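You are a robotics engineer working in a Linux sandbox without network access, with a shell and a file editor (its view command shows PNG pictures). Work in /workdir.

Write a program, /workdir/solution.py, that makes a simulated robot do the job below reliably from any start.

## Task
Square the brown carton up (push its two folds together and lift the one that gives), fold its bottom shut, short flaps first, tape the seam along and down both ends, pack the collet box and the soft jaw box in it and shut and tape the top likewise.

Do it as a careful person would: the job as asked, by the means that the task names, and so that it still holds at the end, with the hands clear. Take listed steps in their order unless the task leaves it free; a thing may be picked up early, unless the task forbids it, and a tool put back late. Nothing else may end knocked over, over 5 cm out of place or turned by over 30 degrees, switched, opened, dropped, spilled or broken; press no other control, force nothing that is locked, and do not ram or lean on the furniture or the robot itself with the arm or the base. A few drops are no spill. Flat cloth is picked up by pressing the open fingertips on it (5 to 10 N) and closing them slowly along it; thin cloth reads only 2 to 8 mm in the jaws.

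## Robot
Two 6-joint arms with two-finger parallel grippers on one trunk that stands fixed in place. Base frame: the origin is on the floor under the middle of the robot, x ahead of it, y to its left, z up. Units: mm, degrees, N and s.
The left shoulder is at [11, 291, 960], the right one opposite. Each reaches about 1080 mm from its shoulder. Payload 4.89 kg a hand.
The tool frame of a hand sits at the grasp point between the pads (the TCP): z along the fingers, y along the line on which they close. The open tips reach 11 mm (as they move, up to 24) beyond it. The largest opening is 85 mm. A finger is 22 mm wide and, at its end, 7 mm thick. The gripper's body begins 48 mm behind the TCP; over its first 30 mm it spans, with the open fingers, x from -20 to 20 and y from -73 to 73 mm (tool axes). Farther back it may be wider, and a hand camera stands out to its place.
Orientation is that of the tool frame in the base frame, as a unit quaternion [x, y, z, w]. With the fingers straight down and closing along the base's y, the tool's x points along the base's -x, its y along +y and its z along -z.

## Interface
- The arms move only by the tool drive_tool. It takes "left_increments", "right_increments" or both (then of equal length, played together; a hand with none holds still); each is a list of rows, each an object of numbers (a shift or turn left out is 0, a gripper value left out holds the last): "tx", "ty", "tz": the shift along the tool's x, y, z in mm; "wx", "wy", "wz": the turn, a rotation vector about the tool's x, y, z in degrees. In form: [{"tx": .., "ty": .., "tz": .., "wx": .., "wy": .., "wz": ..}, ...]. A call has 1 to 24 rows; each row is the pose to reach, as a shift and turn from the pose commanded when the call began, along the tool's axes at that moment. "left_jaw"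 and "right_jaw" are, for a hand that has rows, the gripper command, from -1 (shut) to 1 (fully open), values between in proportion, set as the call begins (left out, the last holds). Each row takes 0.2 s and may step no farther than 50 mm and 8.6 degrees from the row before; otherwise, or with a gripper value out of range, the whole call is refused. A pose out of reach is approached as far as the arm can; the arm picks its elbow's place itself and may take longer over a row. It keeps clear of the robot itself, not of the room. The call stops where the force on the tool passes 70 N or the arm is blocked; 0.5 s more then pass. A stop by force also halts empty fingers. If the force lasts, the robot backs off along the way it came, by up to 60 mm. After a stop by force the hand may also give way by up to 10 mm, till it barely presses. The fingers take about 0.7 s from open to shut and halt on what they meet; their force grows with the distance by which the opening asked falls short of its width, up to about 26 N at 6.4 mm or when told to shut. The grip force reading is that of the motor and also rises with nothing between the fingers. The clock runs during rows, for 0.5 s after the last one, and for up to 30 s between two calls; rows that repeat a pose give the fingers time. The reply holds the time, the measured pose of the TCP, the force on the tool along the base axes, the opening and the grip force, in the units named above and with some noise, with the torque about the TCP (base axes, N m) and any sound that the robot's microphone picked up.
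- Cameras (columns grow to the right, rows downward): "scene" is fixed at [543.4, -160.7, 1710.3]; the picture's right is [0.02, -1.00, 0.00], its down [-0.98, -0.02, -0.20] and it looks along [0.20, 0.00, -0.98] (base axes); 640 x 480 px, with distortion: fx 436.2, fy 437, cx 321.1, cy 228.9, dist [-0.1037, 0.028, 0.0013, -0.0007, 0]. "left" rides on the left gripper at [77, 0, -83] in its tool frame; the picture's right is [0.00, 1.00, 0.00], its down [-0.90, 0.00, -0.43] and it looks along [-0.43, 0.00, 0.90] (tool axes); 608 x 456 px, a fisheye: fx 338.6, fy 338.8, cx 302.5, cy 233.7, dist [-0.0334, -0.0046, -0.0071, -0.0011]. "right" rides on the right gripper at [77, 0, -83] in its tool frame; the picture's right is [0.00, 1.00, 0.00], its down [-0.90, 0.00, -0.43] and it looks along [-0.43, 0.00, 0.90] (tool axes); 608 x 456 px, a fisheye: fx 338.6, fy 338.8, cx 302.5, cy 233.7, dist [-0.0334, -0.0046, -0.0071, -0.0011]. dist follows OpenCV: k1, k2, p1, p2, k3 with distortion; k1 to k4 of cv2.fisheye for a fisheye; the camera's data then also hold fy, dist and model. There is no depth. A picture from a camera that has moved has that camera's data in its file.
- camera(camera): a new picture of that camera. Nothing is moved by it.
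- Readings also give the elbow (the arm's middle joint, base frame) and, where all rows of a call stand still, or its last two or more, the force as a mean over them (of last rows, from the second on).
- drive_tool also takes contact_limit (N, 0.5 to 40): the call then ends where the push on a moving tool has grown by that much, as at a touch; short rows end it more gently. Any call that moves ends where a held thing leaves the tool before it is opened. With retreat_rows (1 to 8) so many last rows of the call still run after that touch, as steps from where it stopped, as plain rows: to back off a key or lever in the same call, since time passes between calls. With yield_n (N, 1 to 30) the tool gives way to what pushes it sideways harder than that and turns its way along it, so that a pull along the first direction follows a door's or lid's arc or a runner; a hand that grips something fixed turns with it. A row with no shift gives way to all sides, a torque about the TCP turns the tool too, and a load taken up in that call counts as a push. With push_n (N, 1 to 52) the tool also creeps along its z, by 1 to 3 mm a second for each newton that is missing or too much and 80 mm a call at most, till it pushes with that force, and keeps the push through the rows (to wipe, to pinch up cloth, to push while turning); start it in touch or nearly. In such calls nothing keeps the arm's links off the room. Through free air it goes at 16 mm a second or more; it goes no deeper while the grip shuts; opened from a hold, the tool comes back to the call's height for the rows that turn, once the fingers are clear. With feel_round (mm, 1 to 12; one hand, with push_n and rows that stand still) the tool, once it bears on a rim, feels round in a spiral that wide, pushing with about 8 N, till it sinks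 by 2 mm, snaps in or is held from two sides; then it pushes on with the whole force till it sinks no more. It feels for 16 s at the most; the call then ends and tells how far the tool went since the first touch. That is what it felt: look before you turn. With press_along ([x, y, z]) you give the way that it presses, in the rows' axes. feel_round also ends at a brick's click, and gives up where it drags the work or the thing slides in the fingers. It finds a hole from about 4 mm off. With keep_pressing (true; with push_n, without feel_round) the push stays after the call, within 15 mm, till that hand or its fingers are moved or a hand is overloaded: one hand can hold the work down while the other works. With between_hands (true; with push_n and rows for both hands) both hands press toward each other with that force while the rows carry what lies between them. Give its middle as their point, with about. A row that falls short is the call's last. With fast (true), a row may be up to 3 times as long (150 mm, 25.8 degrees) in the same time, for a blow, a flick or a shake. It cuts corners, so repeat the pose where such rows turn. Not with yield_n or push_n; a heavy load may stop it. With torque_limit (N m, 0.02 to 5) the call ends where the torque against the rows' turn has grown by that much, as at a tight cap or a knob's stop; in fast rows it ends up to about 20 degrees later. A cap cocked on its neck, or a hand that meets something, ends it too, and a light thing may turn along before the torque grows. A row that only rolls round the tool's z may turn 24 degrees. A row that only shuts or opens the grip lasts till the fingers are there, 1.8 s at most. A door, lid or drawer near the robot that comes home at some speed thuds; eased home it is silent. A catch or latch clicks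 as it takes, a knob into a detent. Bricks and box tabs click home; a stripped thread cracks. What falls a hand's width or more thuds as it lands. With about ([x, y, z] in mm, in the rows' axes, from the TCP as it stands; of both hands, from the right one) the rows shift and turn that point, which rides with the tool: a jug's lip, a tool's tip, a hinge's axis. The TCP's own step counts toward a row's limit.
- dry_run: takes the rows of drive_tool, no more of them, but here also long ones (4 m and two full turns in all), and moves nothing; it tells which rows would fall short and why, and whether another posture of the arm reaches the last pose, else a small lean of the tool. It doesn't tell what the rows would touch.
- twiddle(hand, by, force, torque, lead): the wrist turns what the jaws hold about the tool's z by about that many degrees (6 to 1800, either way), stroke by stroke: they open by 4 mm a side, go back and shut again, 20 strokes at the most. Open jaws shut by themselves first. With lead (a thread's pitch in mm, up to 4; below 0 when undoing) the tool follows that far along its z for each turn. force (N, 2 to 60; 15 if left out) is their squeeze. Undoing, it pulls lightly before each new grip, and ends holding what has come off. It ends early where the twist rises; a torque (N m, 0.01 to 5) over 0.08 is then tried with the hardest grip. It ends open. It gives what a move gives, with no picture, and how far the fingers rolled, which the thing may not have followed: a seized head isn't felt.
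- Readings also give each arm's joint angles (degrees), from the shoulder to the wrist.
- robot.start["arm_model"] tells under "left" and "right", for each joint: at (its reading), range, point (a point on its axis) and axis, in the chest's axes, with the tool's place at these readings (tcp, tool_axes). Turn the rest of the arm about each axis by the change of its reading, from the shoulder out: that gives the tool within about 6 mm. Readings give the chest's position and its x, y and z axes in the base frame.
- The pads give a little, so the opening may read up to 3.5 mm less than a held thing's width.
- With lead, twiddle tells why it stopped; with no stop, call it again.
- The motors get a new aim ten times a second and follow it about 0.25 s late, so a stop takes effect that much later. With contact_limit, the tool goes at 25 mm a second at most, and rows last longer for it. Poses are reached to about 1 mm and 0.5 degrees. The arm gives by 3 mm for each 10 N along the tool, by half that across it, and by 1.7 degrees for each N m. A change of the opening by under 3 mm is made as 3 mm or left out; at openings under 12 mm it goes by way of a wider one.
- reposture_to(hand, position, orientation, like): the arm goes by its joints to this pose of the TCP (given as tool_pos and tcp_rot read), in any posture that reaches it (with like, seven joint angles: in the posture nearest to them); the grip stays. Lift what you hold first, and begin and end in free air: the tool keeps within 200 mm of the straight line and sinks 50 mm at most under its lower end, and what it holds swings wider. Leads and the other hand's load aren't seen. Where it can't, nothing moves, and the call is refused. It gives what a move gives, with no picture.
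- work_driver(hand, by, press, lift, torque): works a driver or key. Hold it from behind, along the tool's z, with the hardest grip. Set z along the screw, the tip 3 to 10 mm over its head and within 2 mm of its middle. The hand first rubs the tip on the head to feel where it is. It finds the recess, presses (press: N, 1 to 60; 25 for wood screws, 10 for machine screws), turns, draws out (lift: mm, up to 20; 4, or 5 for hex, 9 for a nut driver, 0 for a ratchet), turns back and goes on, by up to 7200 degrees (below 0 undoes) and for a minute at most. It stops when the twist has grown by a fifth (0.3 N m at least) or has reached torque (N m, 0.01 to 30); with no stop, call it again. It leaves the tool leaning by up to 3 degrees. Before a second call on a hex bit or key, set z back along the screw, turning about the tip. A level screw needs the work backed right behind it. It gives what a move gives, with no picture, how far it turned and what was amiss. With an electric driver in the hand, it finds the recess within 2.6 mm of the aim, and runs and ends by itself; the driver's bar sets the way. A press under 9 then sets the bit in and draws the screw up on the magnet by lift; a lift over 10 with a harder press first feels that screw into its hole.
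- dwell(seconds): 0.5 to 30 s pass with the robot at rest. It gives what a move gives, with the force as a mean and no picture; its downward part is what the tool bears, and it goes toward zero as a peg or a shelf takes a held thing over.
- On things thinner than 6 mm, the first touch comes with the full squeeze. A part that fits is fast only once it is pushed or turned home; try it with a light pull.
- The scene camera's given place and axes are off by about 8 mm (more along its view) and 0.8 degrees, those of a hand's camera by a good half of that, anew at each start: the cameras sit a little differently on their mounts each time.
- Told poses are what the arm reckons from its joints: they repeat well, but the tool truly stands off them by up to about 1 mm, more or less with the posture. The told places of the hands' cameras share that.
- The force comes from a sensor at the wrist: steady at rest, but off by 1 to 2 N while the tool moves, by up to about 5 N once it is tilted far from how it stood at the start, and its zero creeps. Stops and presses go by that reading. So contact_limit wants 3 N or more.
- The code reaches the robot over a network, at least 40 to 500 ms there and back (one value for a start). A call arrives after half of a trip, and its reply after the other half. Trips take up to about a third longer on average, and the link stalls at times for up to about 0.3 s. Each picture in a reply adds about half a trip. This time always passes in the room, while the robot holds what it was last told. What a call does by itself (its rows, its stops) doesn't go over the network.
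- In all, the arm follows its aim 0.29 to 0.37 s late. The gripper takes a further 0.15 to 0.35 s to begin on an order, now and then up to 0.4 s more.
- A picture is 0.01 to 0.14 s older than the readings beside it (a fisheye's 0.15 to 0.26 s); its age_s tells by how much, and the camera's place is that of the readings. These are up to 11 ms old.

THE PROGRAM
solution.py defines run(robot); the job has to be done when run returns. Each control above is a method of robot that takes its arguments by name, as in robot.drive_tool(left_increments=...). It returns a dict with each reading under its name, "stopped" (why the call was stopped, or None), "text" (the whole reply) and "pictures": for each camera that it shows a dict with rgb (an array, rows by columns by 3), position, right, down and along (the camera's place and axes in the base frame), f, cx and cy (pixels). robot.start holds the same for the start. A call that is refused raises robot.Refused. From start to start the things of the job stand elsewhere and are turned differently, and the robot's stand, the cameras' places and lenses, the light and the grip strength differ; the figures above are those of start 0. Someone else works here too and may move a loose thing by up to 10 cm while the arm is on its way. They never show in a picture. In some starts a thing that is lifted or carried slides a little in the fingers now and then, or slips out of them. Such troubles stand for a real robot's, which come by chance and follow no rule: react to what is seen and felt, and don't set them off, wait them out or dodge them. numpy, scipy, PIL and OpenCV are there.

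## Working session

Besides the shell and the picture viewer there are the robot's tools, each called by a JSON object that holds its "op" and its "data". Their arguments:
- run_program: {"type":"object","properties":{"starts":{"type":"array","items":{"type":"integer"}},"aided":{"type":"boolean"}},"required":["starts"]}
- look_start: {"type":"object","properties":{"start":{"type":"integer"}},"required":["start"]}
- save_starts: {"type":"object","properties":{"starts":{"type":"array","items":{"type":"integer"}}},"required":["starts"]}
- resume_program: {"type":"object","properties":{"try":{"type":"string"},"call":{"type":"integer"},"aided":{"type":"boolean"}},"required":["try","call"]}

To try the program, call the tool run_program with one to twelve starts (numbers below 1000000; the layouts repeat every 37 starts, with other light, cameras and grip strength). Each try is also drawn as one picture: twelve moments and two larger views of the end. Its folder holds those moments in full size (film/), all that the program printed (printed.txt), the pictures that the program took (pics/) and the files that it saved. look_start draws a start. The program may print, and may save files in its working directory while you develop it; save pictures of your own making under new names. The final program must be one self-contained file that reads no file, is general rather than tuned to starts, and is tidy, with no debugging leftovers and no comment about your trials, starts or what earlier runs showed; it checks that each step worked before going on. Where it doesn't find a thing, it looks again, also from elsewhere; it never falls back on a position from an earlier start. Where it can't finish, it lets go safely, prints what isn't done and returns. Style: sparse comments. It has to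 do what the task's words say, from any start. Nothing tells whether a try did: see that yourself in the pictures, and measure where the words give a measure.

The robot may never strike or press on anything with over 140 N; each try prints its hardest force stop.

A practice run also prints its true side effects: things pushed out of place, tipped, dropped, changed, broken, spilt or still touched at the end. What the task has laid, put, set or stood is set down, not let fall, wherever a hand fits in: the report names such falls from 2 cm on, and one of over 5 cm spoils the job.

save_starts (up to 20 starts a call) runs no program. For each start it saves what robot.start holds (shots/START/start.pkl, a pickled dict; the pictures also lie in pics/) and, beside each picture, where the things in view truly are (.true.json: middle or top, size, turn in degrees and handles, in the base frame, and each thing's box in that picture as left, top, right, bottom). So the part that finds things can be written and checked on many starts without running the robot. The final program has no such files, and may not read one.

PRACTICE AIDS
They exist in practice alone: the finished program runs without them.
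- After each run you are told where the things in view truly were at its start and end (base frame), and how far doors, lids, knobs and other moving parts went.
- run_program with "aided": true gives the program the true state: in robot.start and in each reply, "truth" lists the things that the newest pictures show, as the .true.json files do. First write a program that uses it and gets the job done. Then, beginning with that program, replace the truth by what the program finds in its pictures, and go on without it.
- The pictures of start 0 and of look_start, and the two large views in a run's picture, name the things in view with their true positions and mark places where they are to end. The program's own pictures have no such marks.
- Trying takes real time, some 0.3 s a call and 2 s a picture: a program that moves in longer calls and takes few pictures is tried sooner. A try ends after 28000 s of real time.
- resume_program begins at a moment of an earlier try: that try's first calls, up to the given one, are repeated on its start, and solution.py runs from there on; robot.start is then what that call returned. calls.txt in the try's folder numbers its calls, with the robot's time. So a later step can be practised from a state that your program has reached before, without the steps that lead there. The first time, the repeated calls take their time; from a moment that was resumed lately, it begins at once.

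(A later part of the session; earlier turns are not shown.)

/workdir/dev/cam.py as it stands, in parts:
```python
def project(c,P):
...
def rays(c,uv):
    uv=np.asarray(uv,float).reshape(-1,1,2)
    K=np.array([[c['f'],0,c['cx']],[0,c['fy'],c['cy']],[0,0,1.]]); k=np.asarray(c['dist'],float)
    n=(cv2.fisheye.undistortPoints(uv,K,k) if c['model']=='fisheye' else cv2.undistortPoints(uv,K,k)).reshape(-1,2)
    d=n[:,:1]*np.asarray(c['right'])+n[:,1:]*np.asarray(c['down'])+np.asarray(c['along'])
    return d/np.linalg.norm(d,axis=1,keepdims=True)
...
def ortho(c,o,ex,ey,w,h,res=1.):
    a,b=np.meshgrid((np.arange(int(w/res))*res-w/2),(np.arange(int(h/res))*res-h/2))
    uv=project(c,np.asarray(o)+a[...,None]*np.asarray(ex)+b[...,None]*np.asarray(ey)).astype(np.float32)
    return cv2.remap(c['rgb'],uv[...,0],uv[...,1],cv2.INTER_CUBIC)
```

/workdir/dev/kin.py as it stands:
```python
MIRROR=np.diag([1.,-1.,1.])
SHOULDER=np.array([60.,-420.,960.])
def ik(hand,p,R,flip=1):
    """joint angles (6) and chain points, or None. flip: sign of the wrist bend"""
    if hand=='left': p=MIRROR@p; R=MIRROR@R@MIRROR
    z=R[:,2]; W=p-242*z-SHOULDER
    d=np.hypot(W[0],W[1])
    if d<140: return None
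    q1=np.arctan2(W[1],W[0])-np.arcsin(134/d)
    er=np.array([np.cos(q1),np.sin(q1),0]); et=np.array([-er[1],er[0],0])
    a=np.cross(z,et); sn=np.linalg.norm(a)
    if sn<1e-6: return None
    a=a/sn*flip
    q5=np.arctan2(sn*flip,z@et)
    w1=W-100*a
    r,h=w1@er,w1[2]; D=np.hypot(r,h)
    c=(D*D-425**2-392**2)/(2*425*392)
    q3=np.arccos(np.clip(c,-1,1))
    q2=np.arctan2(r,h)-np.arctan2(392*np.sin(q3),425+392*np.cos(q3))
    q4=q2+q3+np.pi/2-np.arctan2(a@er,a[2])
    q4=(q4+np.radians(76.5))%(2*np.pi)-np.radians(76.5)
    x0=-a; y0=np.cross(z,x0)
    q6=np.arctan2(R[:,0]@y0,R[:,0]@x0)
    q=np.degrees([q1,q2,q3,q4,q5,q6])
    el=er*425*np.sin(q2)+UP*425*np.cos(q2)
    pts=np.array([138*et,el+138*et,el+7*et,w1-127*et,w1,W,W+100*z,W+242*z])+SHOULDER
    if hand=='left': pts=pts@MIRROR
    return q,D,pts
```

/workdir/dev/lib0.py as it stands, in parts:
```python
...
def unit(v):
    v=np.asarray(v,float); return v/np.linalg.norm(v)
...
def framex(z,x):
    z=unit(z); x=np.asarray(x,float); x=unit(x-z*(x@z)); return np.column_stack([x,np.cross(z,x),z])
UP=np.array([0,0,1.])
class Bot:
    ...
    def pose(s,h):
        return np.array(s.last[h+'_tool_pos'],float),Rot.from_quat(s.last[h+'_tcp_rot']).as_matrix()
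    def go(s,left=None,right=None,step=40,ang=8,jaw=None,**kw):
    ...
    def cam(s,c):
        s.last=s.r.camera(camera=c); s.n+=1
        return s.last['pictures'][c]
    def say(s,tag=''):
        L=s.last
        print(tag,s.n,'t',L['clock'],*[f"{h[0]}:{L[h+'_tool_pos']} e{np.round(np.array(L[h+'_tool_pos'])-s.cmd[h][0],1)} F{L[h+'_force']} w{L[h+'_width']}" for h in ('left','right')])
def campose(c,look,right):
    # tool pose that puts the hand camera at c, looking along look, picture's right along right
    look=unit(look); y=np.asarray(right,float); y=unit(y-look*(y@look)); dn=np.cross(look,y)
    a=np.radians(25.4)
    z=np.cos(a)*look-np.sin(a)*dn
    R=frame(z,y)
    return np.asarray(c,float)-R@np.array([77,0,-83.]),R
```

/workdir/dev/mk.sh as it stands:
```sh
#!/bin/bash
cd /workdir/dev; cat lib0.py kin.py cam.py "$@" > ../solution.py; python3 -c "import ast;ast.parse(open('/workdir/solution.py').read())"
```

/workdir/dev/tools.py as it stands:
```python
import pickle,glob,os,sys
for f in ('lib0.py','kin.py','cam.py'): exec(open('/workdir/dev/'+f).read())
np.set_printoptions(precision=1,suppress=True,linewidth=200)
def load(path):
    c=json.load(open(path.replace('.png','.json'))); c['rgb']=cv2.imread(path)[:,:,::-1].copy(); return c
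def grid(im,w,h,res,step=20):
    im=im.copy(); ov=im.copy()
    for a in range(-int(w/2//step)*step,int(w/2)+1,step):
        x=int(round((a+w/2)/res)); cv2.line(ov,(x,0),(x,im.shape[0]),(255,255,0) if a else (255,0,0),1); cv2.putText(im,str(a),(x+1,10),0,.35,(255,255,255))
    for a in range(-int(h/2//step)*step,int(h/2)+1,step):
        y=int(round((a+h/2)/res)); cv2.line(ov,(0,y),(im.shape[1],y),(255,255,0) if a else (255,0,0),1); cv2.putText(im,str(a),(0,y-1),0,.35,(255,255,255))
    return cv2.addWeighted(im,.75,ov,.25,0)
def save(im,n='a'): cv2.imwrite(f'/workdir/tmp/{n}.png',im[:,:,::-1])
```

{"op": "run_program", "data": {"starts": [4], "aided": true}}

```text
start 4: the program ran to its end; ended at 18 s after 11 calls; force stops 0; side effects: carton gun is still touched; picture: runs/005_start4/film.png
truly, at the start (base frame, mm): brown carton middle [682.0, -95.0, 742.0], turned -45.0 degrees; collet box middle [539.0, -20.0, 758.0], turned -142.0 degrees; brown carton inside top [651.0, -127.0, 813.0], turned -45.0 degrees; soft jaw box middle [639.0, 161.0, 760.0], turned -160.0 degrees; brown carton back bottom flap middle [720.0, -255.0, 751.0], turned to 0.0 degrees (shut 90.0, open 0.0); brown carton back wall middle [781.0, -194.0, 751.0], turned to 178.0 degrees (shut 90.0, open 0.0); brown carton front bottom flap middle [621.0, -157.0, 742.0], turned to 0.0 degrees (shut 90.0, open 0.0); red tape gun middle [969.0, -341.0, 769.0], turned 55.0 degrees; brown carton left bottom flap middle [603.0, -132.0, 748.0], turned to 0.0 degrees (shut 90.0, open 0.0); brown carton back top flap middle [842.0, -133.0, 751.0], turned to 0.0 degrees (shut 90.0, open 0.0); brown carton left wall middle [661.0, -74.0, 748.0], turned to 2.0 degrees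 (shut 90.0, open 0.0); brown carton front top flap middle [743.0, -34.0, 742.0], turned to 0.0 degrees (shut 90.0, open 0.0); brown carton left top flap middle [719.0, -16.0, 748.0], turned to 0.0 degrees (shut 90.0, open 0.0); leaflet middle [968.0, 91.0, 873.0], turned -45.0 degrees
truly, at the end (base frame, mm): brown carton middle [682.0, -95.0, 742.0], turned -45.0 degrees; collet box middle [539.0, -20.0, 758.0], turned -142.0 degrees; brown carton inside top [651.0, -127.0, 813.0], turned -45.0 degrees; soft jaw box middle [639.0, 161.0, 760.0], turned -160.0 degrees; red tape gun middle [654.0, -185.0, 1026.0], turned -43.0 degrees; brown carton left bottom flap middle [603.0, -132.0, 748.0], turned to 0.0 degrees (shut 90.0, open 0.0); brown carton front bottom flap middle [621.0, -157.0, 742.0], turned to 0.0 degrees (shut 90.0, open 0.0); brown carton left wall middle [661.0, -74.0, 748.0], turned to 2.0 degrees (shut 90.0, open 0.0); brown carton back bottom flap middle [720.0, -255.0, 751.0], turned to 0.0 degrees (shut 90.0, open 0.0); brown carton back wall middle [781.0, -194.0, 751.0], turned to 178.0 degrees (shut 90.0, open 0.0); brown carton left top flap middle [719.0, -16.0, 748.0], turned to 0.0 degrees (shut 90.0, open 0.0); brown carton front top flap middle [743.0, -34.0, 742.0], turned to 0.0 degrees (shut 90.0, open 0.0); brown carton back top flap middle [842.0, -133.0, 751.0], turned to 0.0 degrees (shut 90.0, open 0.0); leaflet middle [968.0, 91.0, 873.0], turned -45.0 degrees
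truly, parts that move: brown carton back bottom flap turns from 90 (shut) to 0 (open) degrees: 0 at the start, 0 to 0 on the way, 0 at the end; brown carton back wall turns from 90 (shut) to 0 (open) degrees: 178 at the start, 178 to 178 on the way, 178 at the end; brown carton front bottom flap turns from 90 (shut) to 0 (open) degrees: 0 at the start, 0 to 0 on the way, 0 at the end; brown carton left bottom flap turns from 90 (shut) to 0 (open) degrees: 0 at the start, 0 to 0 on the way, 0 at the end; brown carton back top flap turns from 90 (shut) to 0 (open) degrees: 0 at the start, 0 to 0 on the way, 0 at the end; brown carton left wall turns from 90 (shut) to 0 (open) degrees: 2 at the start, 2 to 2 on the way, 2 at the end; brown carton front top flap turns from 90 (shut) to 0 (open) degrees: 0 at the start, 0 to 0 on the way, 0 at the end; brown carton left top flap turns from 90 (shut) to 0 (open) degrees: 0 at the start, 0 to 0 on the way, 0 at the end
orce: [-0.59, 0.22, 0.49]
right_wrist_torque: [-0.18, 0.07, -0.04]
right_width: 21.6
right_gripper_force: 24.6
right_joint angles: [-6.8, 71.2, 0.0, 31.8, 103.1, 89.9, -62.1]
right_elbow: [460.1, -461.0, 1096.9]
right joints allow a turn about the tool's z of: [230.0, -110.0]
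chest position: [0.1, 0.0, 960.0]
chest axes: [[1.0, 0.0, 0.0], [0.0, 1.0, 0.0], [0.0, 0.0, 1.0]]
 6 t 8.9 l:[635.9, 267.7, 1035.4] e[0.1 0.  0. ] F[0.2, 0.3, 0.1] w85.2 r:[955.2, -392.4, 807.1] e[ 0.1 -0.1  0.1] F[-0.6, 0.3, -4.5] w21.6
clock: 8.9
left_tool_pos: [635.9, 267.7, 1035.4]
left_tcp_rot: [0.0, 1.0, 0.0, 0.0]
left_force: [0.2, 0.3, 0.1]
left_wrist_torque: [-0.03, 0.04, 0.0]
left_width: 85.2
left_gripper_force: 0.1
left_joint angles: [1.8, 13.6, 0.0, 90.5, 104.1, 90.0, 1.8]
left_elbow: [160.1, 410.0, 1372.9]
right_tool_pos: [955.2, -392.4, 807.1]
right_tcp_rot: [-0.463, 0.886, 0.0, 0.001]
right_force: [-0.6, 0.3, -4.5]
right_wrist_torque: [-0.33, 0.01, -0.01]
right_width: 21.6
right_gripper_force: 25.4
right_joint angles: [-6.9, 69.4, 0.0, 29.4, 98.9, 89.9, -62.0]
right_elbow: [456.0, -461.0, 1109.1]
right joints allow a turn about the tool's z of: [230.0, -110.0]
chest position: [0.2, -0.1, 960.0]
chest axes: [[1.0, 0.0, -0.0002], [0.0, 1.0, 0.0001], [0.0002, -0.0001, 1.0]]
 8 t 12.3 l:[636.0, 267.7, 1035.3] e[ 0.2  0.  -0.1] F[0.2, 0.3, 0.0] w85.2 r:[749.8, -300.2, 999.8] e[-0.2 -0.2 -0.2] F[-0.4, -0.2, -4.7] w21.6
(array([ -5.24265058,  33.44925298, 125.00509439, 248.45434737,
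        39.75734942, 135.        ]), np.float64(378.3504511187216))
 9 t 17.5 l:[635.9, 267.8, 1035.5] e[0.1 0.1 0.1] F[-0.2, 0.2, 0.1] w85.2 r:[619.5, -150.5, 1049.3] e[-0.5 -0.5 -0.7] F[1.9, 1.2, -4.0] w21.9
clock: 17.5
left_tool_pos: [635.9, 267.8, 1035.5]
left_tcp_rot: [0.0, 1.0, 0.0, 0.0]
left_force: [-0.2, 0.2, 0.1]
left_wrist_torque: [-0.01, -0.02, 0.0]
left_width: 85.2
left_gripper_force: 0.0
left_joint angles: [1.8, 13.6, 0.0, 90.5, 104.1, 90.0, 1.8]
left_elbow: [160.1, 410.0, 1372.9]
right_tool_pos: [619.5, -150.5, 1049.3]
right_tcp_rot: [0.5, 0.497, 0.71, -0.002]
right_force: [1.9, 1.2, -4.0]
right_wrist_torque: [0.15, 0.19, 0.03]
right_width: 21.9
right_gripper_force: 24.8
right_joint angles: [-5.3, 33.8, 0.0, 124.9, 249.4, 39.7, 135.8]
right_elbow: [296.1, -435.1, 1312.8]
right joints allow a turn about the tool's z of: [40.0, -310.0]
chest position: [0.2, 0.0, 960.0]
chest axes: [[1.0, 0.0, -0.0001], [0.0, 1.0, 0.0], [0.0001, 0.0, 1.0]]
nose [ 699.         -229.          890.19386745]
```

View /workdir/runs/005_start4/film.png

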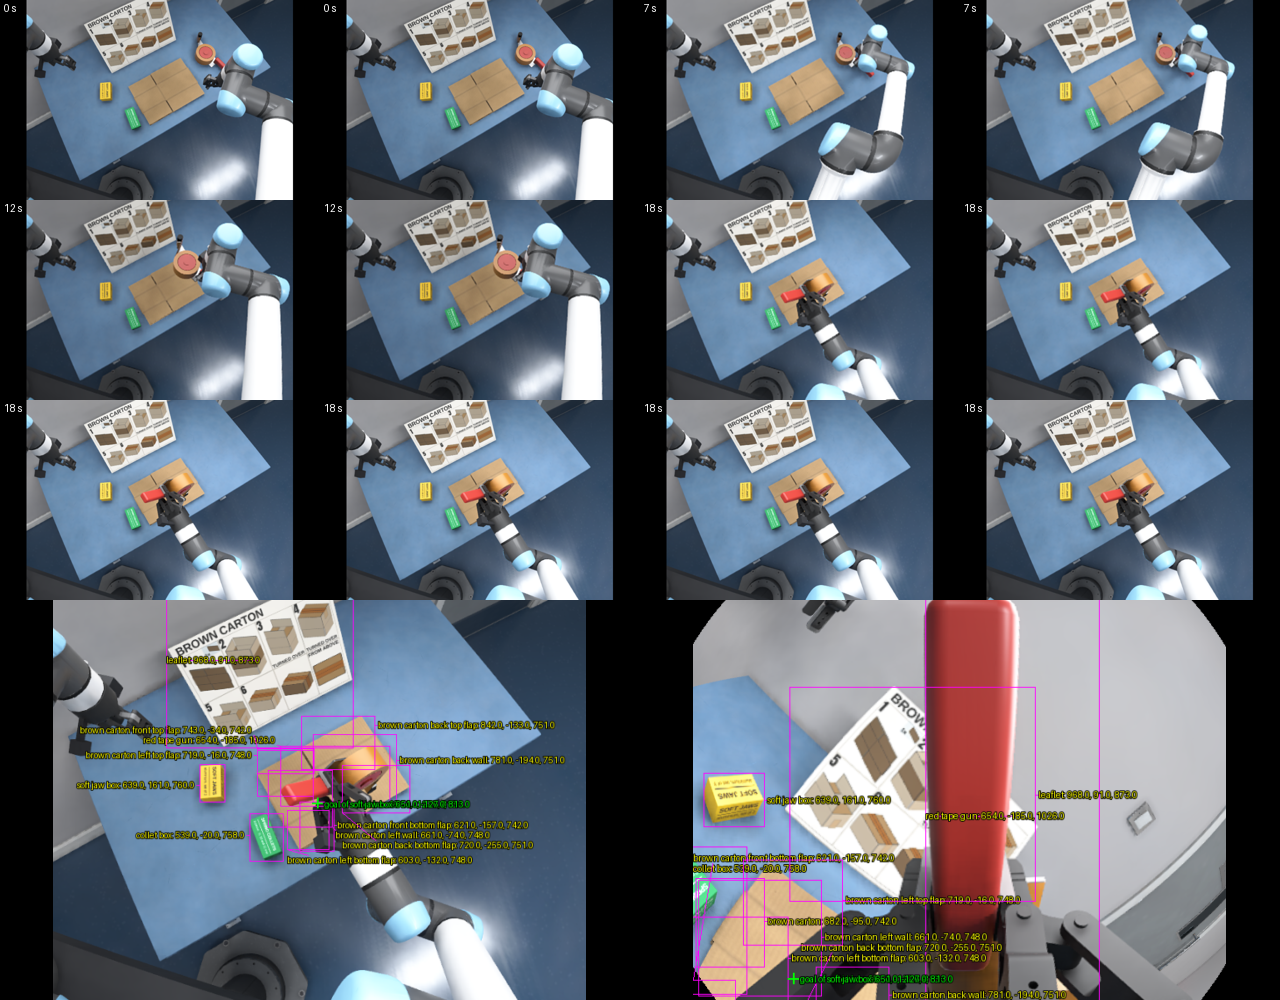

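```bash
cd /workdir/runs/005_start4; ls pics/*.png; python3 -c "
import cv2,numpy as np,glob
fs=sorted(glob.glob('pics/*right.png'))[1:]
a=[cv2.imread(f) for f in fs]
cv2.imwrite('/workdir/tmp/a.png',np.vstack([np.hstack(a[:2]),np.hstack(a[2:])]))"
```

```text
pics/000_left.png
pics/000_right.png
pics/000_scene.png
pics/002_right.png
pics/006_right.png
pics/008_right.png
pics/013_right.png
pics/014_scene.png
```

View /workdir/tmp/a.png

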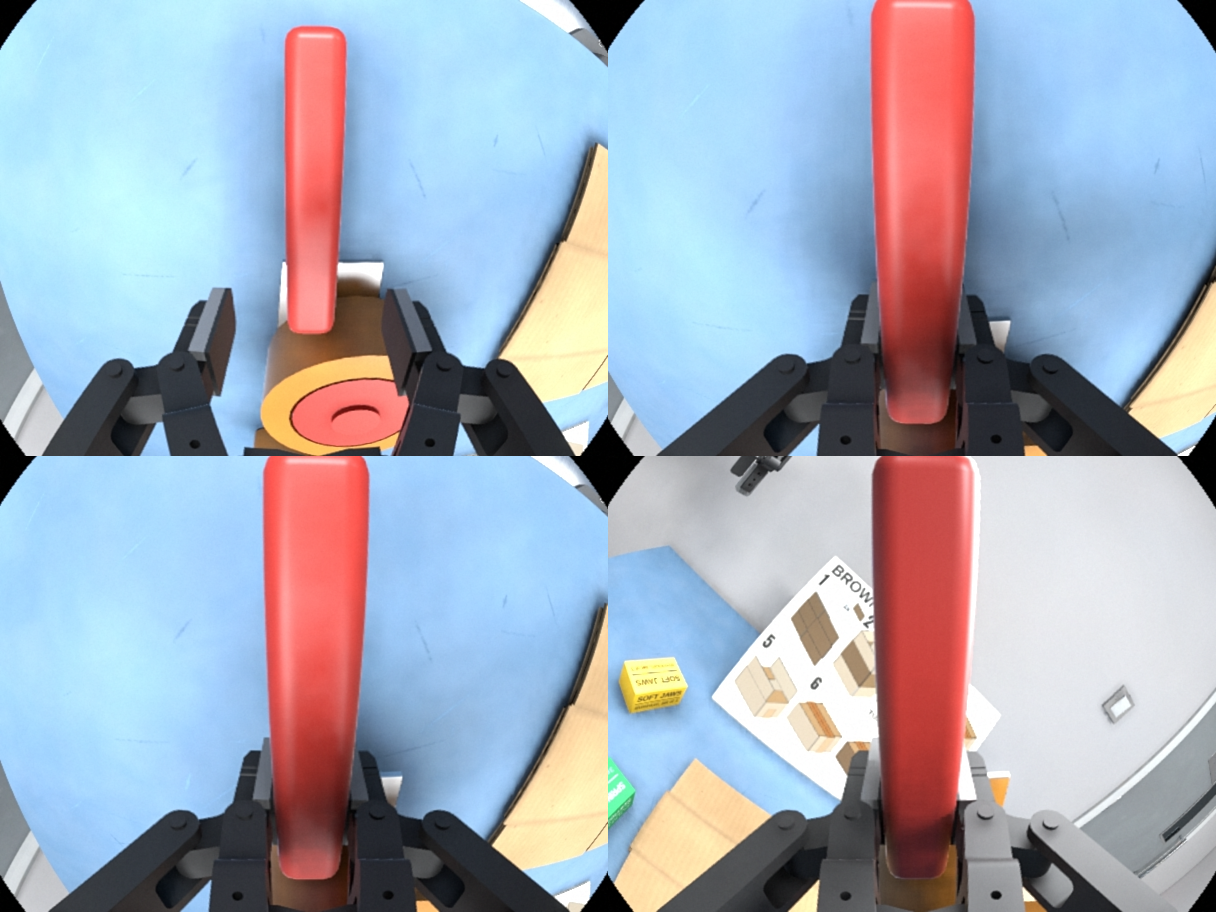

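```bash
cd /workdir/dev && cat > e3.py <<'E'
def run(robot):
    b=Bot(robot)
    ex=np.array([0,1.,0]); ey=np.cross(ex,UP)
    p=np.array([600,-200,880.]); R=framex(-UP,-ex)
    b.go(right=[(p+UP*100,R),(p,R)],step=25); b.say()
    nose=p+ex*192+ey*34
    for look,d,right in ((-UP,140,[-1,0,0]),(-UP,105,[-1,0,0]),(unit([0,-1,-1]),120,[1,0,0]),(unit([.6,-.6,-.7]),120,[1,1,0]),(unit([1,-.2,-.6]),120,[0,1,0])):
        P=campose(nose-look*d,look,right)
        r=ik('left',*P); print(r[:2],P[0])
        b.go(left=[(P[0]+UP*90,P[1]),P]); b.say(); b.cam('left')
        b.go(left=[(P[0]+UP*90,P[1])])
E
./mk.sh e3.py
```

```text
(no output)
```

{"op": "resume_program", "data": {"try": "runs/005_start4", "call": 8}}

```text
start 4: the program ran to its end; ended at 35 s after 17 calls; force stops 0; side effects: carton gun is still touched; picture: runs/006_start4/film.png
truly, at the start (base frame, mm): brown carton middle [682.0, -95.0, 742.0], turned -45.0 degrees; collet box middle [539.0, -20.0, 758.0], turned -142.0 degrees; brown carton inside top [651.0, -127.0, 813.0], turned -45.0 degrees; soft jaw box middle [639.0, 161.0, 760.0], turned -160.0 degrees; brown carton back bottom flap middle [720.0, -255.0, 751.0], turned to 0.0 degrees (shut 90.0, open 0.0); brown carton back wall middle [781.0, -194.0, 751.0], turned to 178.0 degrees (shut 90.0, open 0.0); brown carton front bottom flap middle [621.0, -157.0, 742.0], turned to 0.0 degrees (shut 90.0, open 0.0); red tape gun middle [969.0, -341.0, 769.0], turned 55.0 degrees; brown carton left bottom flap middle [603.0, -132.0, 748.0], turned to 0.0 degrees (shut 90.0, open 0.0); brown carton back top flap middle [842.0, -133.0, 751.0], turned to 0.0 degrees (shut 90.0, open 0.0); brown carton left wall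 middle [661.0, -74.0, 748.0], turned to 2.0 degrees (shut 90.0, open 0.0); brown carton front top flap middle [743.0, -34.0, 742.0], turned to 0.0 degrees (shut 90.0, open 0.0); brown carton left top flap middle [719.0, -16.0, 748.0], turned to 0.0 degrees (shut 90.0, open 0.0); leaflet middle [968.0, 91.0, 873.0], turned -45.0 degrees
truly, at the end (base frame, mm): collet box middle [539.0, -20.0, 758.0], turned -142.0 degrees; brown carton inside top [651.0, -127.0, 813.0], turned -45.0 degrees; soft jaw box middle [639.0, 161.0, 760.0], turned -160.0 degrees; red tape gun middle [583.0, -149.0, 879.0], turned 90.0 degrees; brown carton front bottom flap middle [621.0, -157.0, 742.0], turned to 0.0 degrees (shut 90.0, open 0.0); brown carton left bottom flap middle [603.0, -132.0, 748.0], turned to 0.0 degrees (shut 90.0, open 0.0); brown carton back bottom flap middle [720.0, -255.0, 751.0], turned to 0.0 degrees (shut 90.0, open 0.0); brown carton left wall middle [661.0, -74.0, 748.0], turned to 2.0 degrees (shut 90.0, open 0.0); brown carton back wall middle [781.0, -194.0, 751.0], turned to 178.0 degrees (shut 90.0, open 0.0); brown carton left top flap middle [719.0, -16.0, 748.0], turned to 0.0 degrees (shut 90.0, open 0.0); brown carton front top flap middle [743.0, -34.0, 742.0], turned to 0.0 degrees (shut 90.0, open 0.0); brown carton back top flap middle [842.0, -133.0, 751.0], turned to 0.0 degrees (shut 90.0, open 0.0)
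truly, parts that move: brown carton back bottom flap turns from 90 (shut) to 0 (open) degrees: 0 at the start, 0 to 0 on the way, 0 at the end; brown carton back wall turns from 90 (shut) to 0 (open) degrees: 178 at the start, 178 to 178 on the way, 178 at the end; brown carton front bottom flap turns from 90 (shut) to 0 (open) degrees: 0 at the start, 0 to 0 on the way, 0 at the end; brown carton left bottom flap turns from 90 (shut) to 0 (open) degrees: 0 at the start, 0 to 0 on the way, 0 at the end; brown carton back top flap turns from 90 (shut) to 0 (open) degrees: 0 at the start, 0 to 0 on the way, 0 at the end; brown carton left wall turns from 90 (shut) to 0 (open) degrees: 2 at the start, 2 to 2 on the way, 2 at the end; brown carton front top flap turns from 90 (shut) to 0 (open) degrees: 0 at the start, 0 to 0 on the way, 0 at the end; brown carton left top flap turns from 90 (shut) to 0 (open) degrees: 0 at the start, 0 to 0 on the way, 0 at the end
 1 t 15.5 l:[635.8, 267.7, 1035.5] e[-0.2  0.   0.2] F[-0.5, 0.1, 0.1] w85.2 r:[600.5, -199.6, 880.4] e[0.5 0.4 0.4] F[-0.2, -0.1, -3.8] w21.6
(array([ 14.79884959,  28.41051305,  94.89553731, 130.22141216,
        65.49915145, 106.30211465]), np.float64(553.0406304850688)) [634.          25.95520148 911.99516542]
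 2 t 19.3 l:[633.8, 26.0, 911.6] e[-0.2  0.  -0.4] F[1.0, 0.7, 0.5] w85.2 r:[600.5, -199.9, 879.8] e[ 0.5  0.1 -0.2] F[-0.5, 0.2, -4.4] w21.6
(array([ 14.79884959,  31.16720177,  96.6021366 , 134.68470018,
        65.49915145, 106.30211465]), np.float64(544.0400707431454)) [634.          25.95520148 876.99516542]
 5 t 22.6 l:[633.3, 26.4, 877.2] e[-0.7  0.4  0.2] F[0.9, 0.6, 0.4] w85.2 r:[600.4, -200.0, 879.8] e[ 0.4  0.  -0.2] F[-0.8, 0.0, -4.3] w21.6
(array([ 20.87763761,  31.94924895,  87.50188746, 126.68324955,
        71.73411829, -67.95819446]), np.float64(590.6030933596357)) [634.         -23.52809041 912.49181603]
 9 t 28.0 l:[648.6, -8.7, 948.3] e[14.6 14.8 35.8] F[0.2, 1.0, 0.1] w85.2 r:[600.5, -199.8, 879.8] e[ 0.5  0.2 -0.2] F[-0.1, 0.2, -5.0] w21.6
(array([ 23.17776681,  29.38409311,  97.84456956, 150.71111623,
        80.93456832, -19.93429909]), np.float64(537.4121245172316)) [642.73624364 -16.73624364 913.82596333]
 12 t 30.8 l:[619.8, 38.4, 1021.2] e[-22.9  55.1 107.4] F[0.2, 0.9, -0.3] w85.2 r:[600.5, -199.9, 879.9] e[ 0.5  0.1 -0.1] F[-0.3, 0.2, -4.4] w21.6
(array([ 27.82525848,  29.82588214, 103.53841428, 167.08789083,
        96.79497   ,  18.92390538]), np.float64(506.24875196272546)) [641.33204194  -5.97244698 915.19900411]
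 15 t 33.7 l:[584.5, 85.8, 1090.4] e[-56.8  91.8 175.2] F[0.6, 1.3, -0.1] w85.2 r:[600.4, -199.9, 879.9] e[ 0.4  0.1 -0.1] F[-0.3, 0.4, -4.4] w21.6
```

```bash
cd /workdir/runs/006_start4; ls pics/*.png; cat calls.txt; python3 -c "
import cv2,numpy as np,glob
fs=sorted(glob.glob('pics/*left.png'))[-5:-1]
a=[cv2.imread(f) for f in fs]
cv2.imwrite('/workdir/tmp/a.png',cv2.resize(np.vstack([np.hstack(a[:2]),np.hstack(a[2:])]),None,fx=1.5,fy=1.5,interpolation=cv2.INTER_CUBIC))"
```

```text
pics/015_left.png
pics/018_left.png
pics/023_left.png
pics/026_left.png
pics/030_left.png
1 2.5 s drive_tool
2 2.7 s camera
3 4.6 s drive_tool
4 6.8 s drive_tool
5 6.9 s camera
6 8.9 s drive_tool
7 9.1 s camera
8 12.3 s drive_tool
9 15.5 s drive_tool
10 19.3 s drive_tool
11 19.5 s camera
12 21.0 s drive_tool
13 22.6 s drive_tool
14 22.7 s camera
15 24.2 s drive_tool
16 26.8 s drive_tool
17 28.0 s drive_tool
18 28.1 s camera
19 29.6 s drive_tool
20 30.8 s drive_tool
21 31.0 s camera
22 32.5 s drive_tool
23 33.7 s drive_tool
24 33.8 s camera
25 35.3 s drive_tool
```

View /workdir/tmp/a.png

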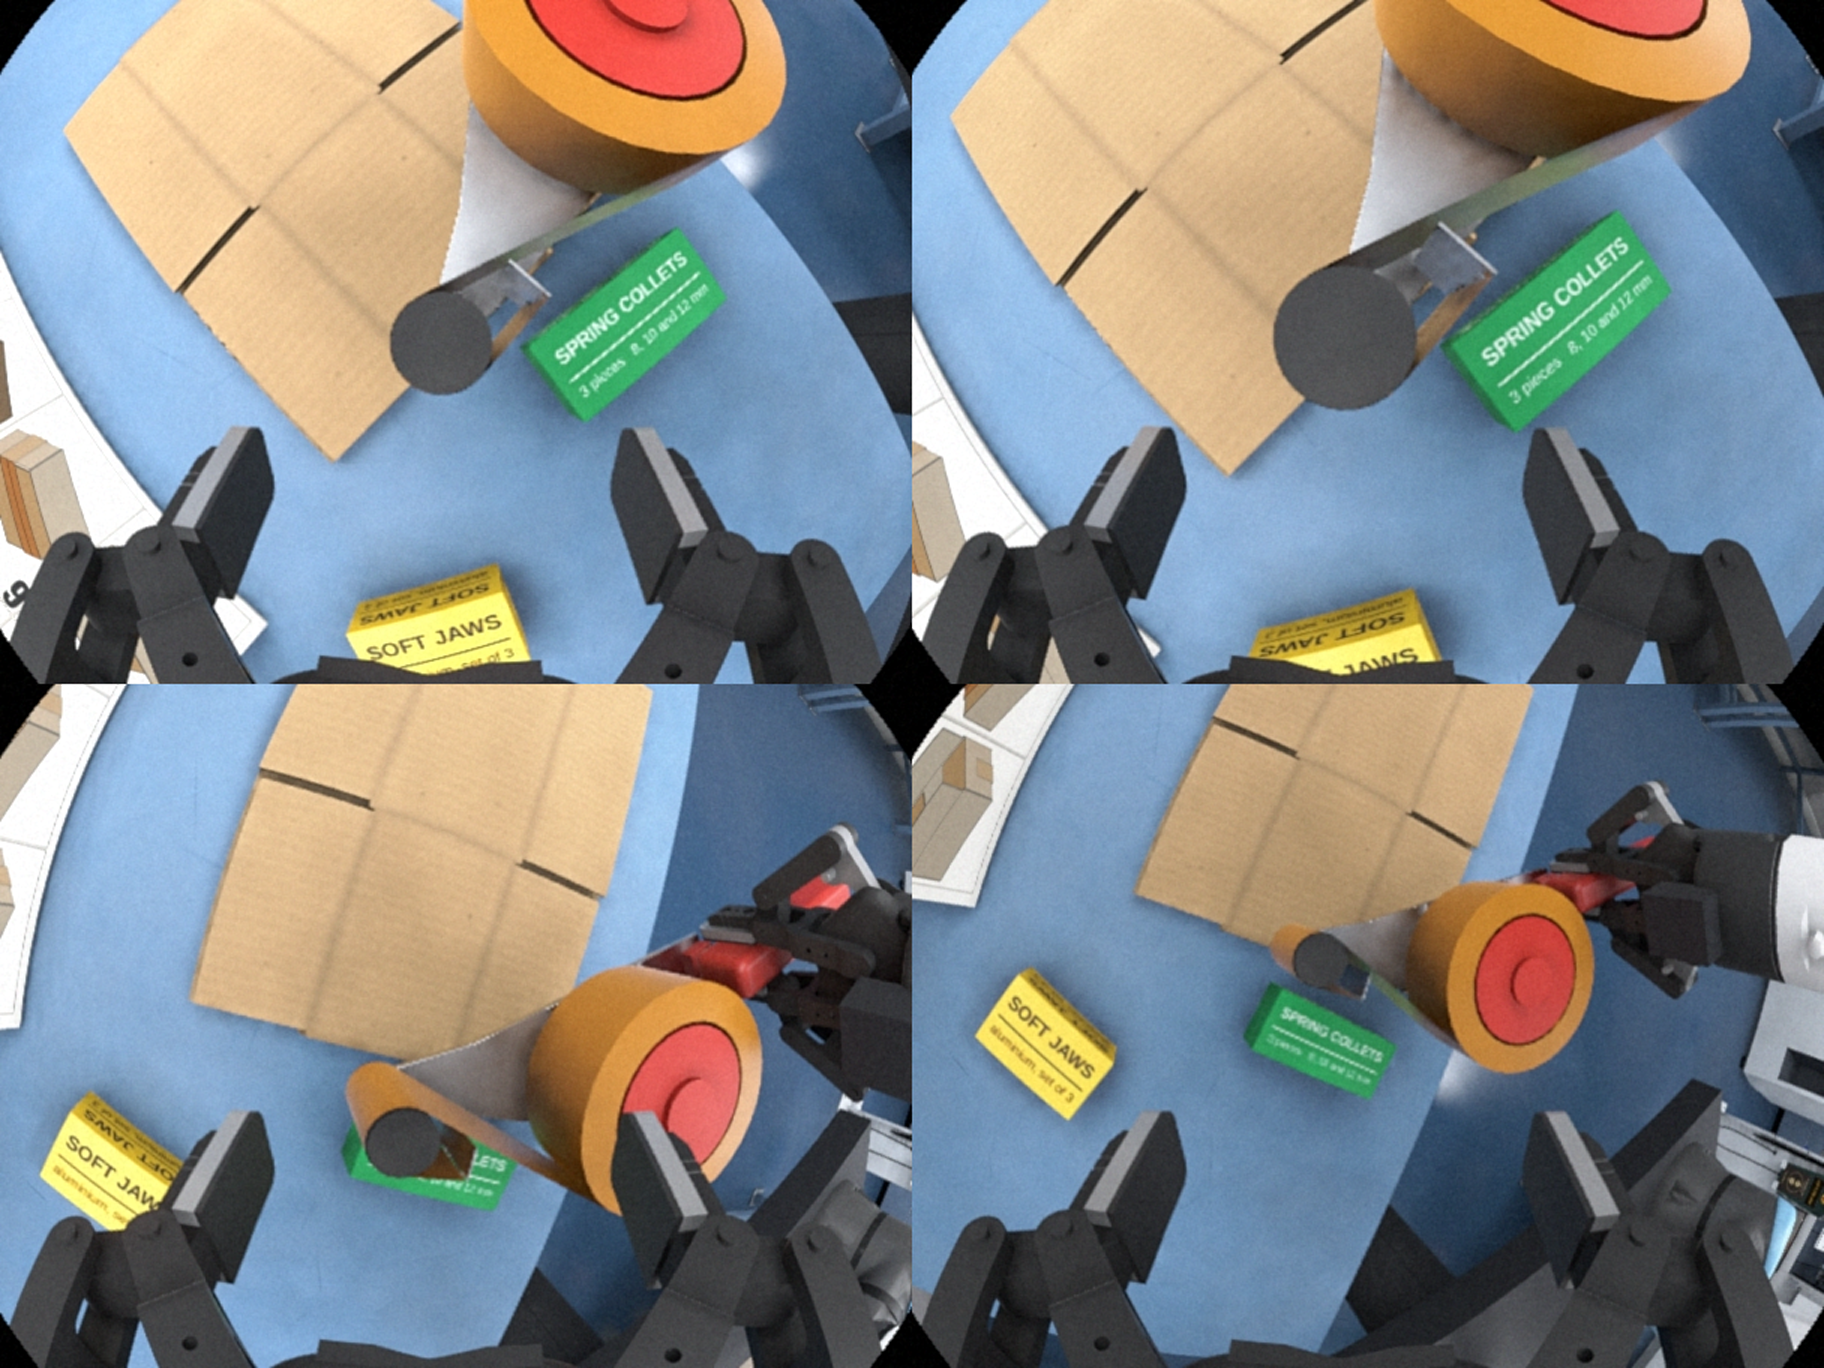

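```bash
cd /workdir/dev && cat >> tools.py <<'E'
def tri(cs,uvs):
    A=np.zeros((3,3)); b=np.zeros(3); ds=[]
    for c,uv in zip(cs,uvs):
        d=rays(c,uv)[0]; M=np.eye(3)-np.outer(d,d); A+=M; b+=M@np.asarray(c['position'])
    P=np.linalg.solve(A,b)
    return P,[np.round(project(c,P)-uv,1) for c,uv in zip(cs,uvs)]
E
cat > t.py <<'E'
exec(open('tools.py').read())
cs=[load(f'../runs/006_start4/pics/{f}_left.png') for f in ('015','018','023','026')]
f=lambda x,y,i:(np.array([x-912*(i%2),y-684*(i//2)])+.5)/1.5-.5
p=np.array([600.5,-199.9,879.8]); R=framex(-UP,[0,-1,0])
for n,pts in (('roller',[(442,342),(1345,337),(402,1142),(1321,959)]),('blade tip',[(550,296),(1497,272),(470,1178),(1367,996)]),('blade root',[(509,260),(1439,224),(473,1150),(1371,975)])):
    P,e=tri(cs,[f(*q,i) for i,q in enumerate(pts)]); print(n,R.T@(P-p),e)
ims=[grid(ortho(c,p+R@[-180,-20,-27],-R[:,0],-R[:,1],160,120,.2),160,120,.2,10) for c in cs]
save(np.vstack([np.hstack(ims[:2]),np.hstack(ims[2:])]))
E
python3 t.py
```

```text
roller [-191.   -35.   -14.9] [array([-0.2,  5.3]), array([1.9, 7.3]), array([ 4.2, -3.9]), array([ 1.7, -0.7])]
blade tip [-178.6   -8.5  -16.1] [array([-1. ,  2.5]), array([-1.7,  4.8]), array([ 3.3, -2.4]), array([0.9, 1.3])]
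blade root [-171.9  -18.6  -18.1] [array([-0.3,  7.4]), array([0.9, 9.9]), array([ 5.7, -3.2]), array([ 2.7, -1.3])]
```

View /workdir/tmp/a.png

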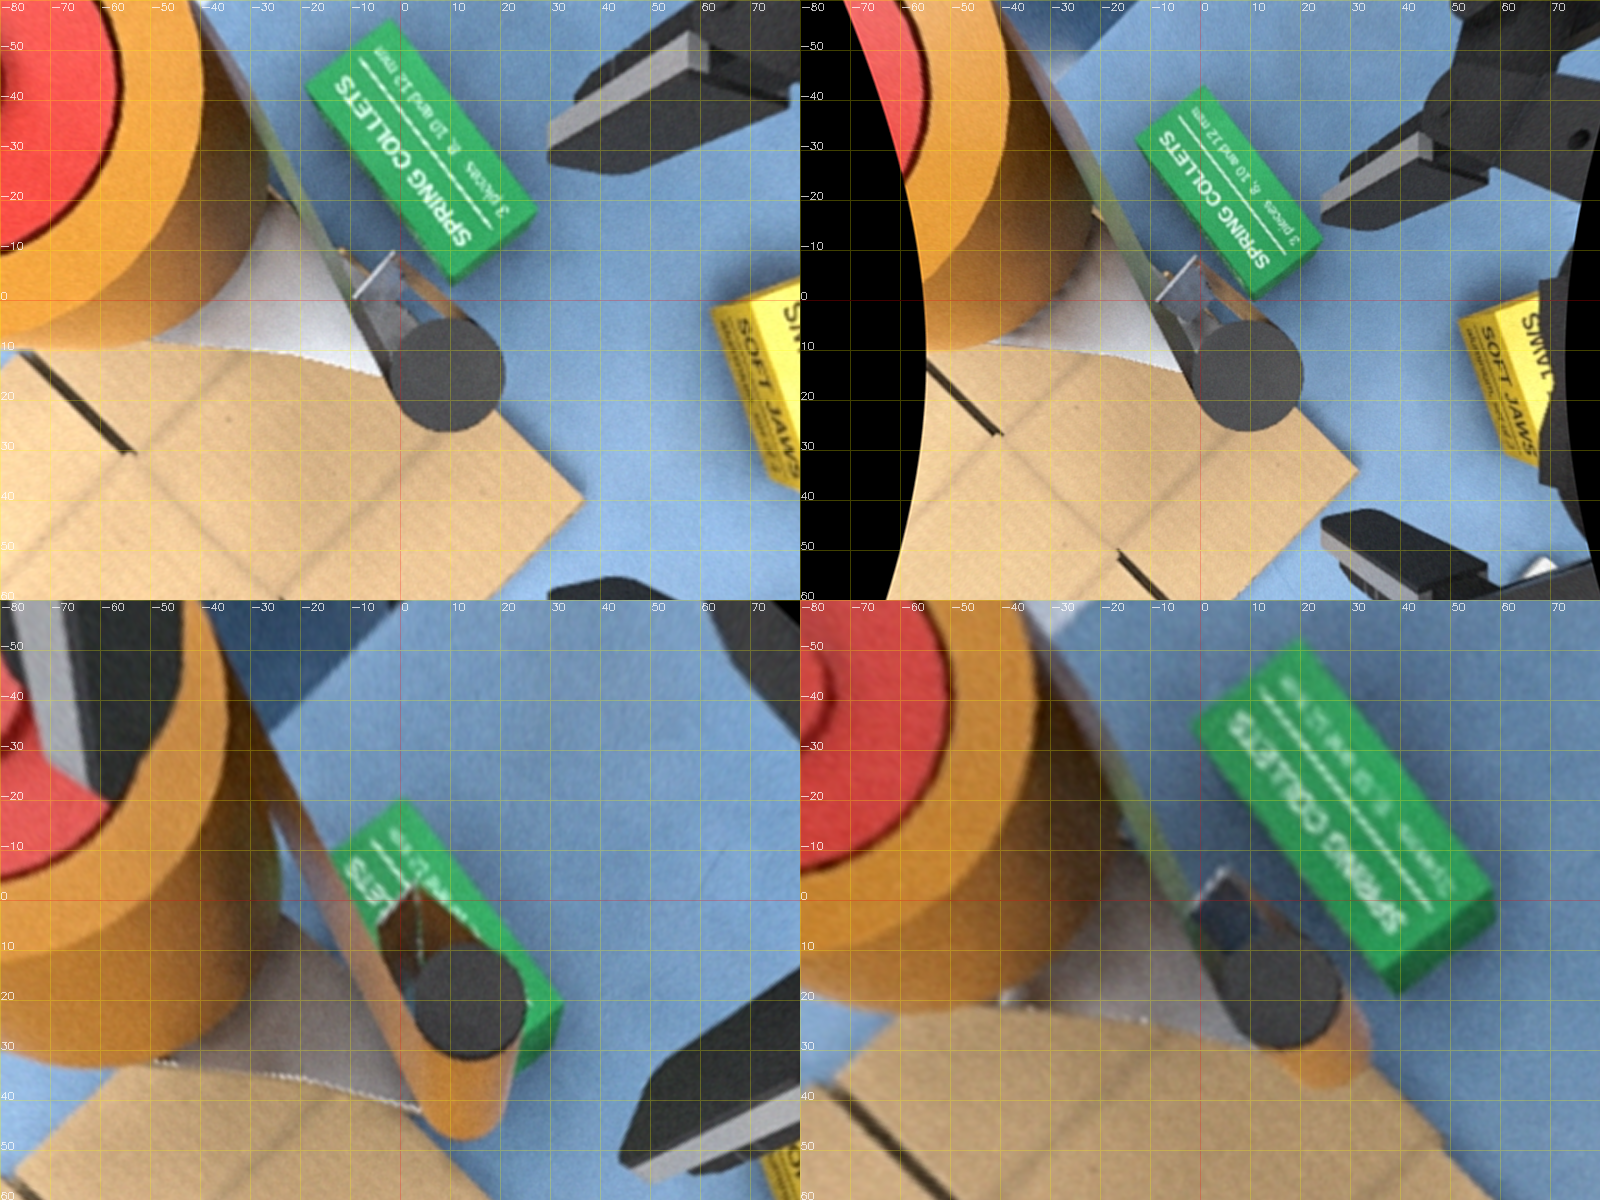

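```bash
cd /workdir/dev && cat > e4.py <<'E'
ROLLER=np.array([-190.,-35.,0.])
def gun(c,t,al):
    a=np.radians(al); R=framex(np.cross(t,UP),np.cos(a)*t+np.sin(a)*UP)
    return np.asarray(c,float)-R@ROLLER,R
def run(robot):
    b=Bot(robot)
    u=unit([1,-1,0]); v=unit([1,1,0]); t=-u
    def say(tag):
        L=b.last; F=np.array(L['right_force'])-F0; p,R=b.pose('right'); c=p+R@ROLLER-c0
        extra=[k+':'+str(L[k]) for k in L if k not in K]
        print(tag,'c(t,n)',np.round([c@t,c[2]],1),'F(t,n,v)',np.round([F@t,F[2],F@v],1),'M',round(np.array(L['right_wrist_torque'])@v,2),'w',L['right_width'],L['stopped'],extra)
    c0=np.array([781,-194,753.])+u*80
    K=set(b.last)
    Rl=framex(-UP,-u); pl=np.array([719,-16,0.])-u*50
    b.go(left=(pl+UP*800,Rl),jaw={'left':-1})
    b.go(left=(pl+UP*760,Rl),contact_limit=15); b.say()
    b.go(right=[gun(c0+UP*100,t,70),gun(c0+UP*25,t,70)],step=25); b.say(); print(b.last['right_joint angles'])
    b.last=robot.dwell(seconds=.5); F0=np.array(b.last['right_force']); K=set(b.last)
    for h in (16,14,12,10,8,6):
        b.go(right=[gun(c0+UP*h,t,70)]*3); say(h)
    for s in (5,10,20,40,60,80):
        b.go(right=[gun(c0+UP*6+t*s,t,70)]*3,step=5); say(s)
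    b.cam('scene')
    for h in (12,20,40):
        b.go(right=[gun(c0+UP*h+t*80,t,70)]*3,step=5); say(h)
    b.cam('scene');b.cam('left')
E
./mk.sh e4.py
```

```text
(no output)
```

{"op": "resume_program", "data": {"try": "runs/005_start4", "call": 8}}

```text
start 4: the program ran to its end; ended at 51 s after 23 calls; force stops 0; side effects: spares carton left top is still touched; carton gun is still touched; picture: runs/007_start4/film.png
truly, at the start (base frame, mm): brown carton middle [682.0, -95.0, 742.0], turned -45.0 degrees; collet box middle [539.0, -20.0, 758.0], turned -142.0 degrees; brown carton inside top [651.0, -127.0, 813.0], turned -45.0 degrees; soft jaw box middle [639.0, 161.0, 760.0], turned -160.0 degrees; brown carton back bottom flap middle [720.0, -255.0, 751.0], turned to 0.0 degrees (shut 90.0, open 0.0); brown carton back wall middle [781.0, -194.0, 751.0], turned to 178.0 degrees (shut 90.0, open 0.0); brown carton front bottom flap middle [621.0, -157.0, 742.0], turned to 0.0 degrees (shut 90.0, open 0.0); red tape gun middle [969.0, -341.0, 769.0], turned 55.0 degrees; brown carton left bottom flap middle [603.0, -132.0, 748.0], turned to 0.0 degrees (shut 90.0, open 0.0); brown carton back top flap middle [842.0, -133.0, 751.0], turned to 0.0 degrees (shut 90.0, open 0.0); brown carton left wall middle [661.0, -74.0, 748.0], turned to 2.0 degrees (shut 90.0, open 0.0); brown carton front top flap middle [743.0, -34.0, 742.0], turned to 0.0 degrees (shut 90.0, open 0.0); brown carton left top flap middle [719.0, -16.0, 748.0], turned to 0.0 degrees (shut 90.0, open 0.0); leaflet middle [968.0, 91.0, 873.0], turned -45.0 degrees
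truly, at the end (base frame, mm): brown carton middle [683.0, -96.0, 742.0], turned -45.0 degrees; collet box middle [539.0, -20.0, 758.0], turned -142.0 degrees; brown carton inside top [651.0, -127.0, 813.0], turned -45.0 degrees; soft jaw box middle [639.0, 161.0, 760.0], turned -160.0 degrees; brown carton left top flap middle [720.0, -16.0, 748.0], turned to 0.4 degrees (shut 90.0, open 0.0); red tape gun middle [781.0, -196.0, 941.0], turned -42.0 degrees; brown carton front top flap middle [744.0, -35.0, 742.0], turned to -0.0 degrees (shut 90.0, open 0.0); brown carton left wall middle [662.0, -74.0, 748.0], turned to 2.0 degrees (shut 90.0, open 0.0); brown carton left bottom flap middle [603.0, -133.0, 748.0], turned to 0.0 degrees (shut 90.0, open 0.0); brown carton front bottom flap middle [622.0, -157.0, 742.0], turned to 0.0 degrees (shut 90.0, open 0.0); brown carton back top flap middle [843.0, -134.0, 751.0], turned to 0.0 degrees (shut 90.0, open 0.0); brown carton back wall middle [782.0, -195.0, 751.0], turned to 178.0 degrees (shut 90.0, open 0.0); brown carton back bottom flap middle [720.0, -256.0, 751.0], turned to 0.0 degrees (shut 90.0, open 0.0); leaflet middle [968.0, 91.0, 873.0], turned -45.0 degrees
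truly, parts that move: brown carton back bottom flap turns from 90 (shut) to 0 (open) degrees: 0 at the start, 0 to 0 on the way, 0 at the end; brown carton back wall turns from 90 (shut) to 0 (open) degrees: 178 at the start, 178 to 178 on the way, 178 at the end; brown carton front bottom flap turns from 90 (shut) to 0 (open) degrees: 0 at the start, 0 to 0 on the way, 0 at the end; brown carton left bottom flap turns from 90 (shut) to 0 (open) degrees: 0 at the start, 0 to 0 on the way, 0 at the end; brown carton back top flap turns from 90 (shut) to 0 (open) degrees: 0 at the start, 0 to 0 on the way, 0 at the end; brown carton left wall turns from 90 (shut) to 0 (open) degrees: 2 at the start, 2 to 2 on the way, 2 at the end; brown carton front top flap turns from 90 (shut) to 0 (open) degrees: 0 at the start, 0 to 0 on the way, -0 at the end; brown carton left top flap turns from 90 (shut) to 0 (open) degrees: 0 at the start, 0 to 0.4 on the way, 0.4 at the end
STOP 2 stopped in row 1 (left hand): the force on the tool changed by as much as was asked; the commanded pose now lies on the row's line, as far along as the tool got
 2 t 18.2 l:[684.5, 19.9, 771.9] e[0. 0. 0.] F[0.1, 0.1, 2.2] w0.0 r:[750.1, -300.1, 999.6] e[ 0.1  0.1 -0.1] F[-0.4, 0.3, -3.7] w21.6
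 4 t 25.2 l:[684.1, 19.9, 771.9] e[-0.4  0.   0. ] F[-0.7, 0.5, 2.5] w0.0 r:[814.7, -227.8, 968.3] e[-0.2  0.1 -0.2] F[1.6, 1.3, -3.2] w21.9
[-11.2, 56.5, 0.0, 90.2, 237.3, 33.7, 160.4]
16 c(t,n) [ 0.1 16. ] F(t,n,v) [ 0.  -0.1  0.3] M 0.16 w 21.9 None ["right joints allow a turn about the tool's z of:[10.0, -330.0]"]
14 c(t,n) [-0.4 13.6] F(t,n,v) [-0.3  0.2 -0.1] M 0.16 w 21.9 None ["right joints allow a turn about the tool's z of:[10.0, -330.0]"]
12 c(t,n) [-0.9 13. ] F(t,n,v) [0.1 4.7 0.1] M 0.08 w 21.9 None ["right joints allow a turn about the tool's z of:[10.0, -330.0]"]
10 c(t,n) [-0.9 11.9] F(t,n,v) [0.1 7.2 0.3] M 0.01 w 21.9 None ["right joints allow a turn about the tool's z of:[10.0, -330.0]"]
8 c(t,n) [-0.8 11.1] F(t,n,v) [0.8 9.7 0.3] M -0.04 w 21.9 None ["right joints allow a turn about the tool's z of:[10.0, -330.0]"]
6 c(t,n) [-1.5 10.4] F(t,n,v) [ 0.8 12.9  0.4] M -0.07 w 21.9 None ["right joints allow a turn about the tool's z of:[10.0, -330.0]"]
5 c(t,n) [ 0.7 10.3] F(t,n,v) [-1.3 11.5  1.1] M -0.48 w 21.9 None ["right joints allow a turn about the tool's z of:[10.0, -330.0]"]
10 c(t,n) [ 4.7 10.3] F(t,n,v) [-1.8 11.7  0.2] M -0.57 w 21.9 None ["right joints allow a turn about the tool's z of:[10.0, -330.0]"]
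20 c(t,n) [14.  10.3] F(t,n,v) [-2.3 11.8  0.1] M -0.67 w 21.9 None ["right joints allow a turn about the tool's z of:[10.0, -330.0]"]
40 c(t,n) [34.2 10.6] F(t,n,v) [-1.8 12.3  0.4] M -0.7 w 21.9 None ["right joints allow a turn about the tool's z of:[10.0, -330.0]"]
60 c(t,n) [53.6 11. ] F(t,n,v) [-1.8 12.7  0.1] M -0.69 w 21.9 None ["right joints allow a turn about the tool's z of:[10.0, -330.0]"]
80 c(t,n) [73.4 10.8] F(t,n,v) [-1.8 13.4 -0.1] M -0.77 w 22.5 None ["right joints allow a turn about the tool's z of:[10.0, -330.0]"]
12 c(t,n) [78.9 12.2] F(t,n,v) [-0.7  3.4  0. ] M -0.06 w 21.9 None ["right joints allow a turn about the tool's z of:[10.0, -330.0]"]
20 c(t,n) [79.9 19.3] F(t,n,v) [-0.4 -0.7 -0.1] M 0.14 w 21.6 None ["right joints allow a turn about the tool's z of:[10.0, -330.0]"]
40 c(t,n) [79.7 39.6] F(t,n,v) [-0.1 -0.5  0.5] M 0.17 w 21.6 None ["right joints allow a turn about the tool's z of:[10.0, -330.0]"]
```

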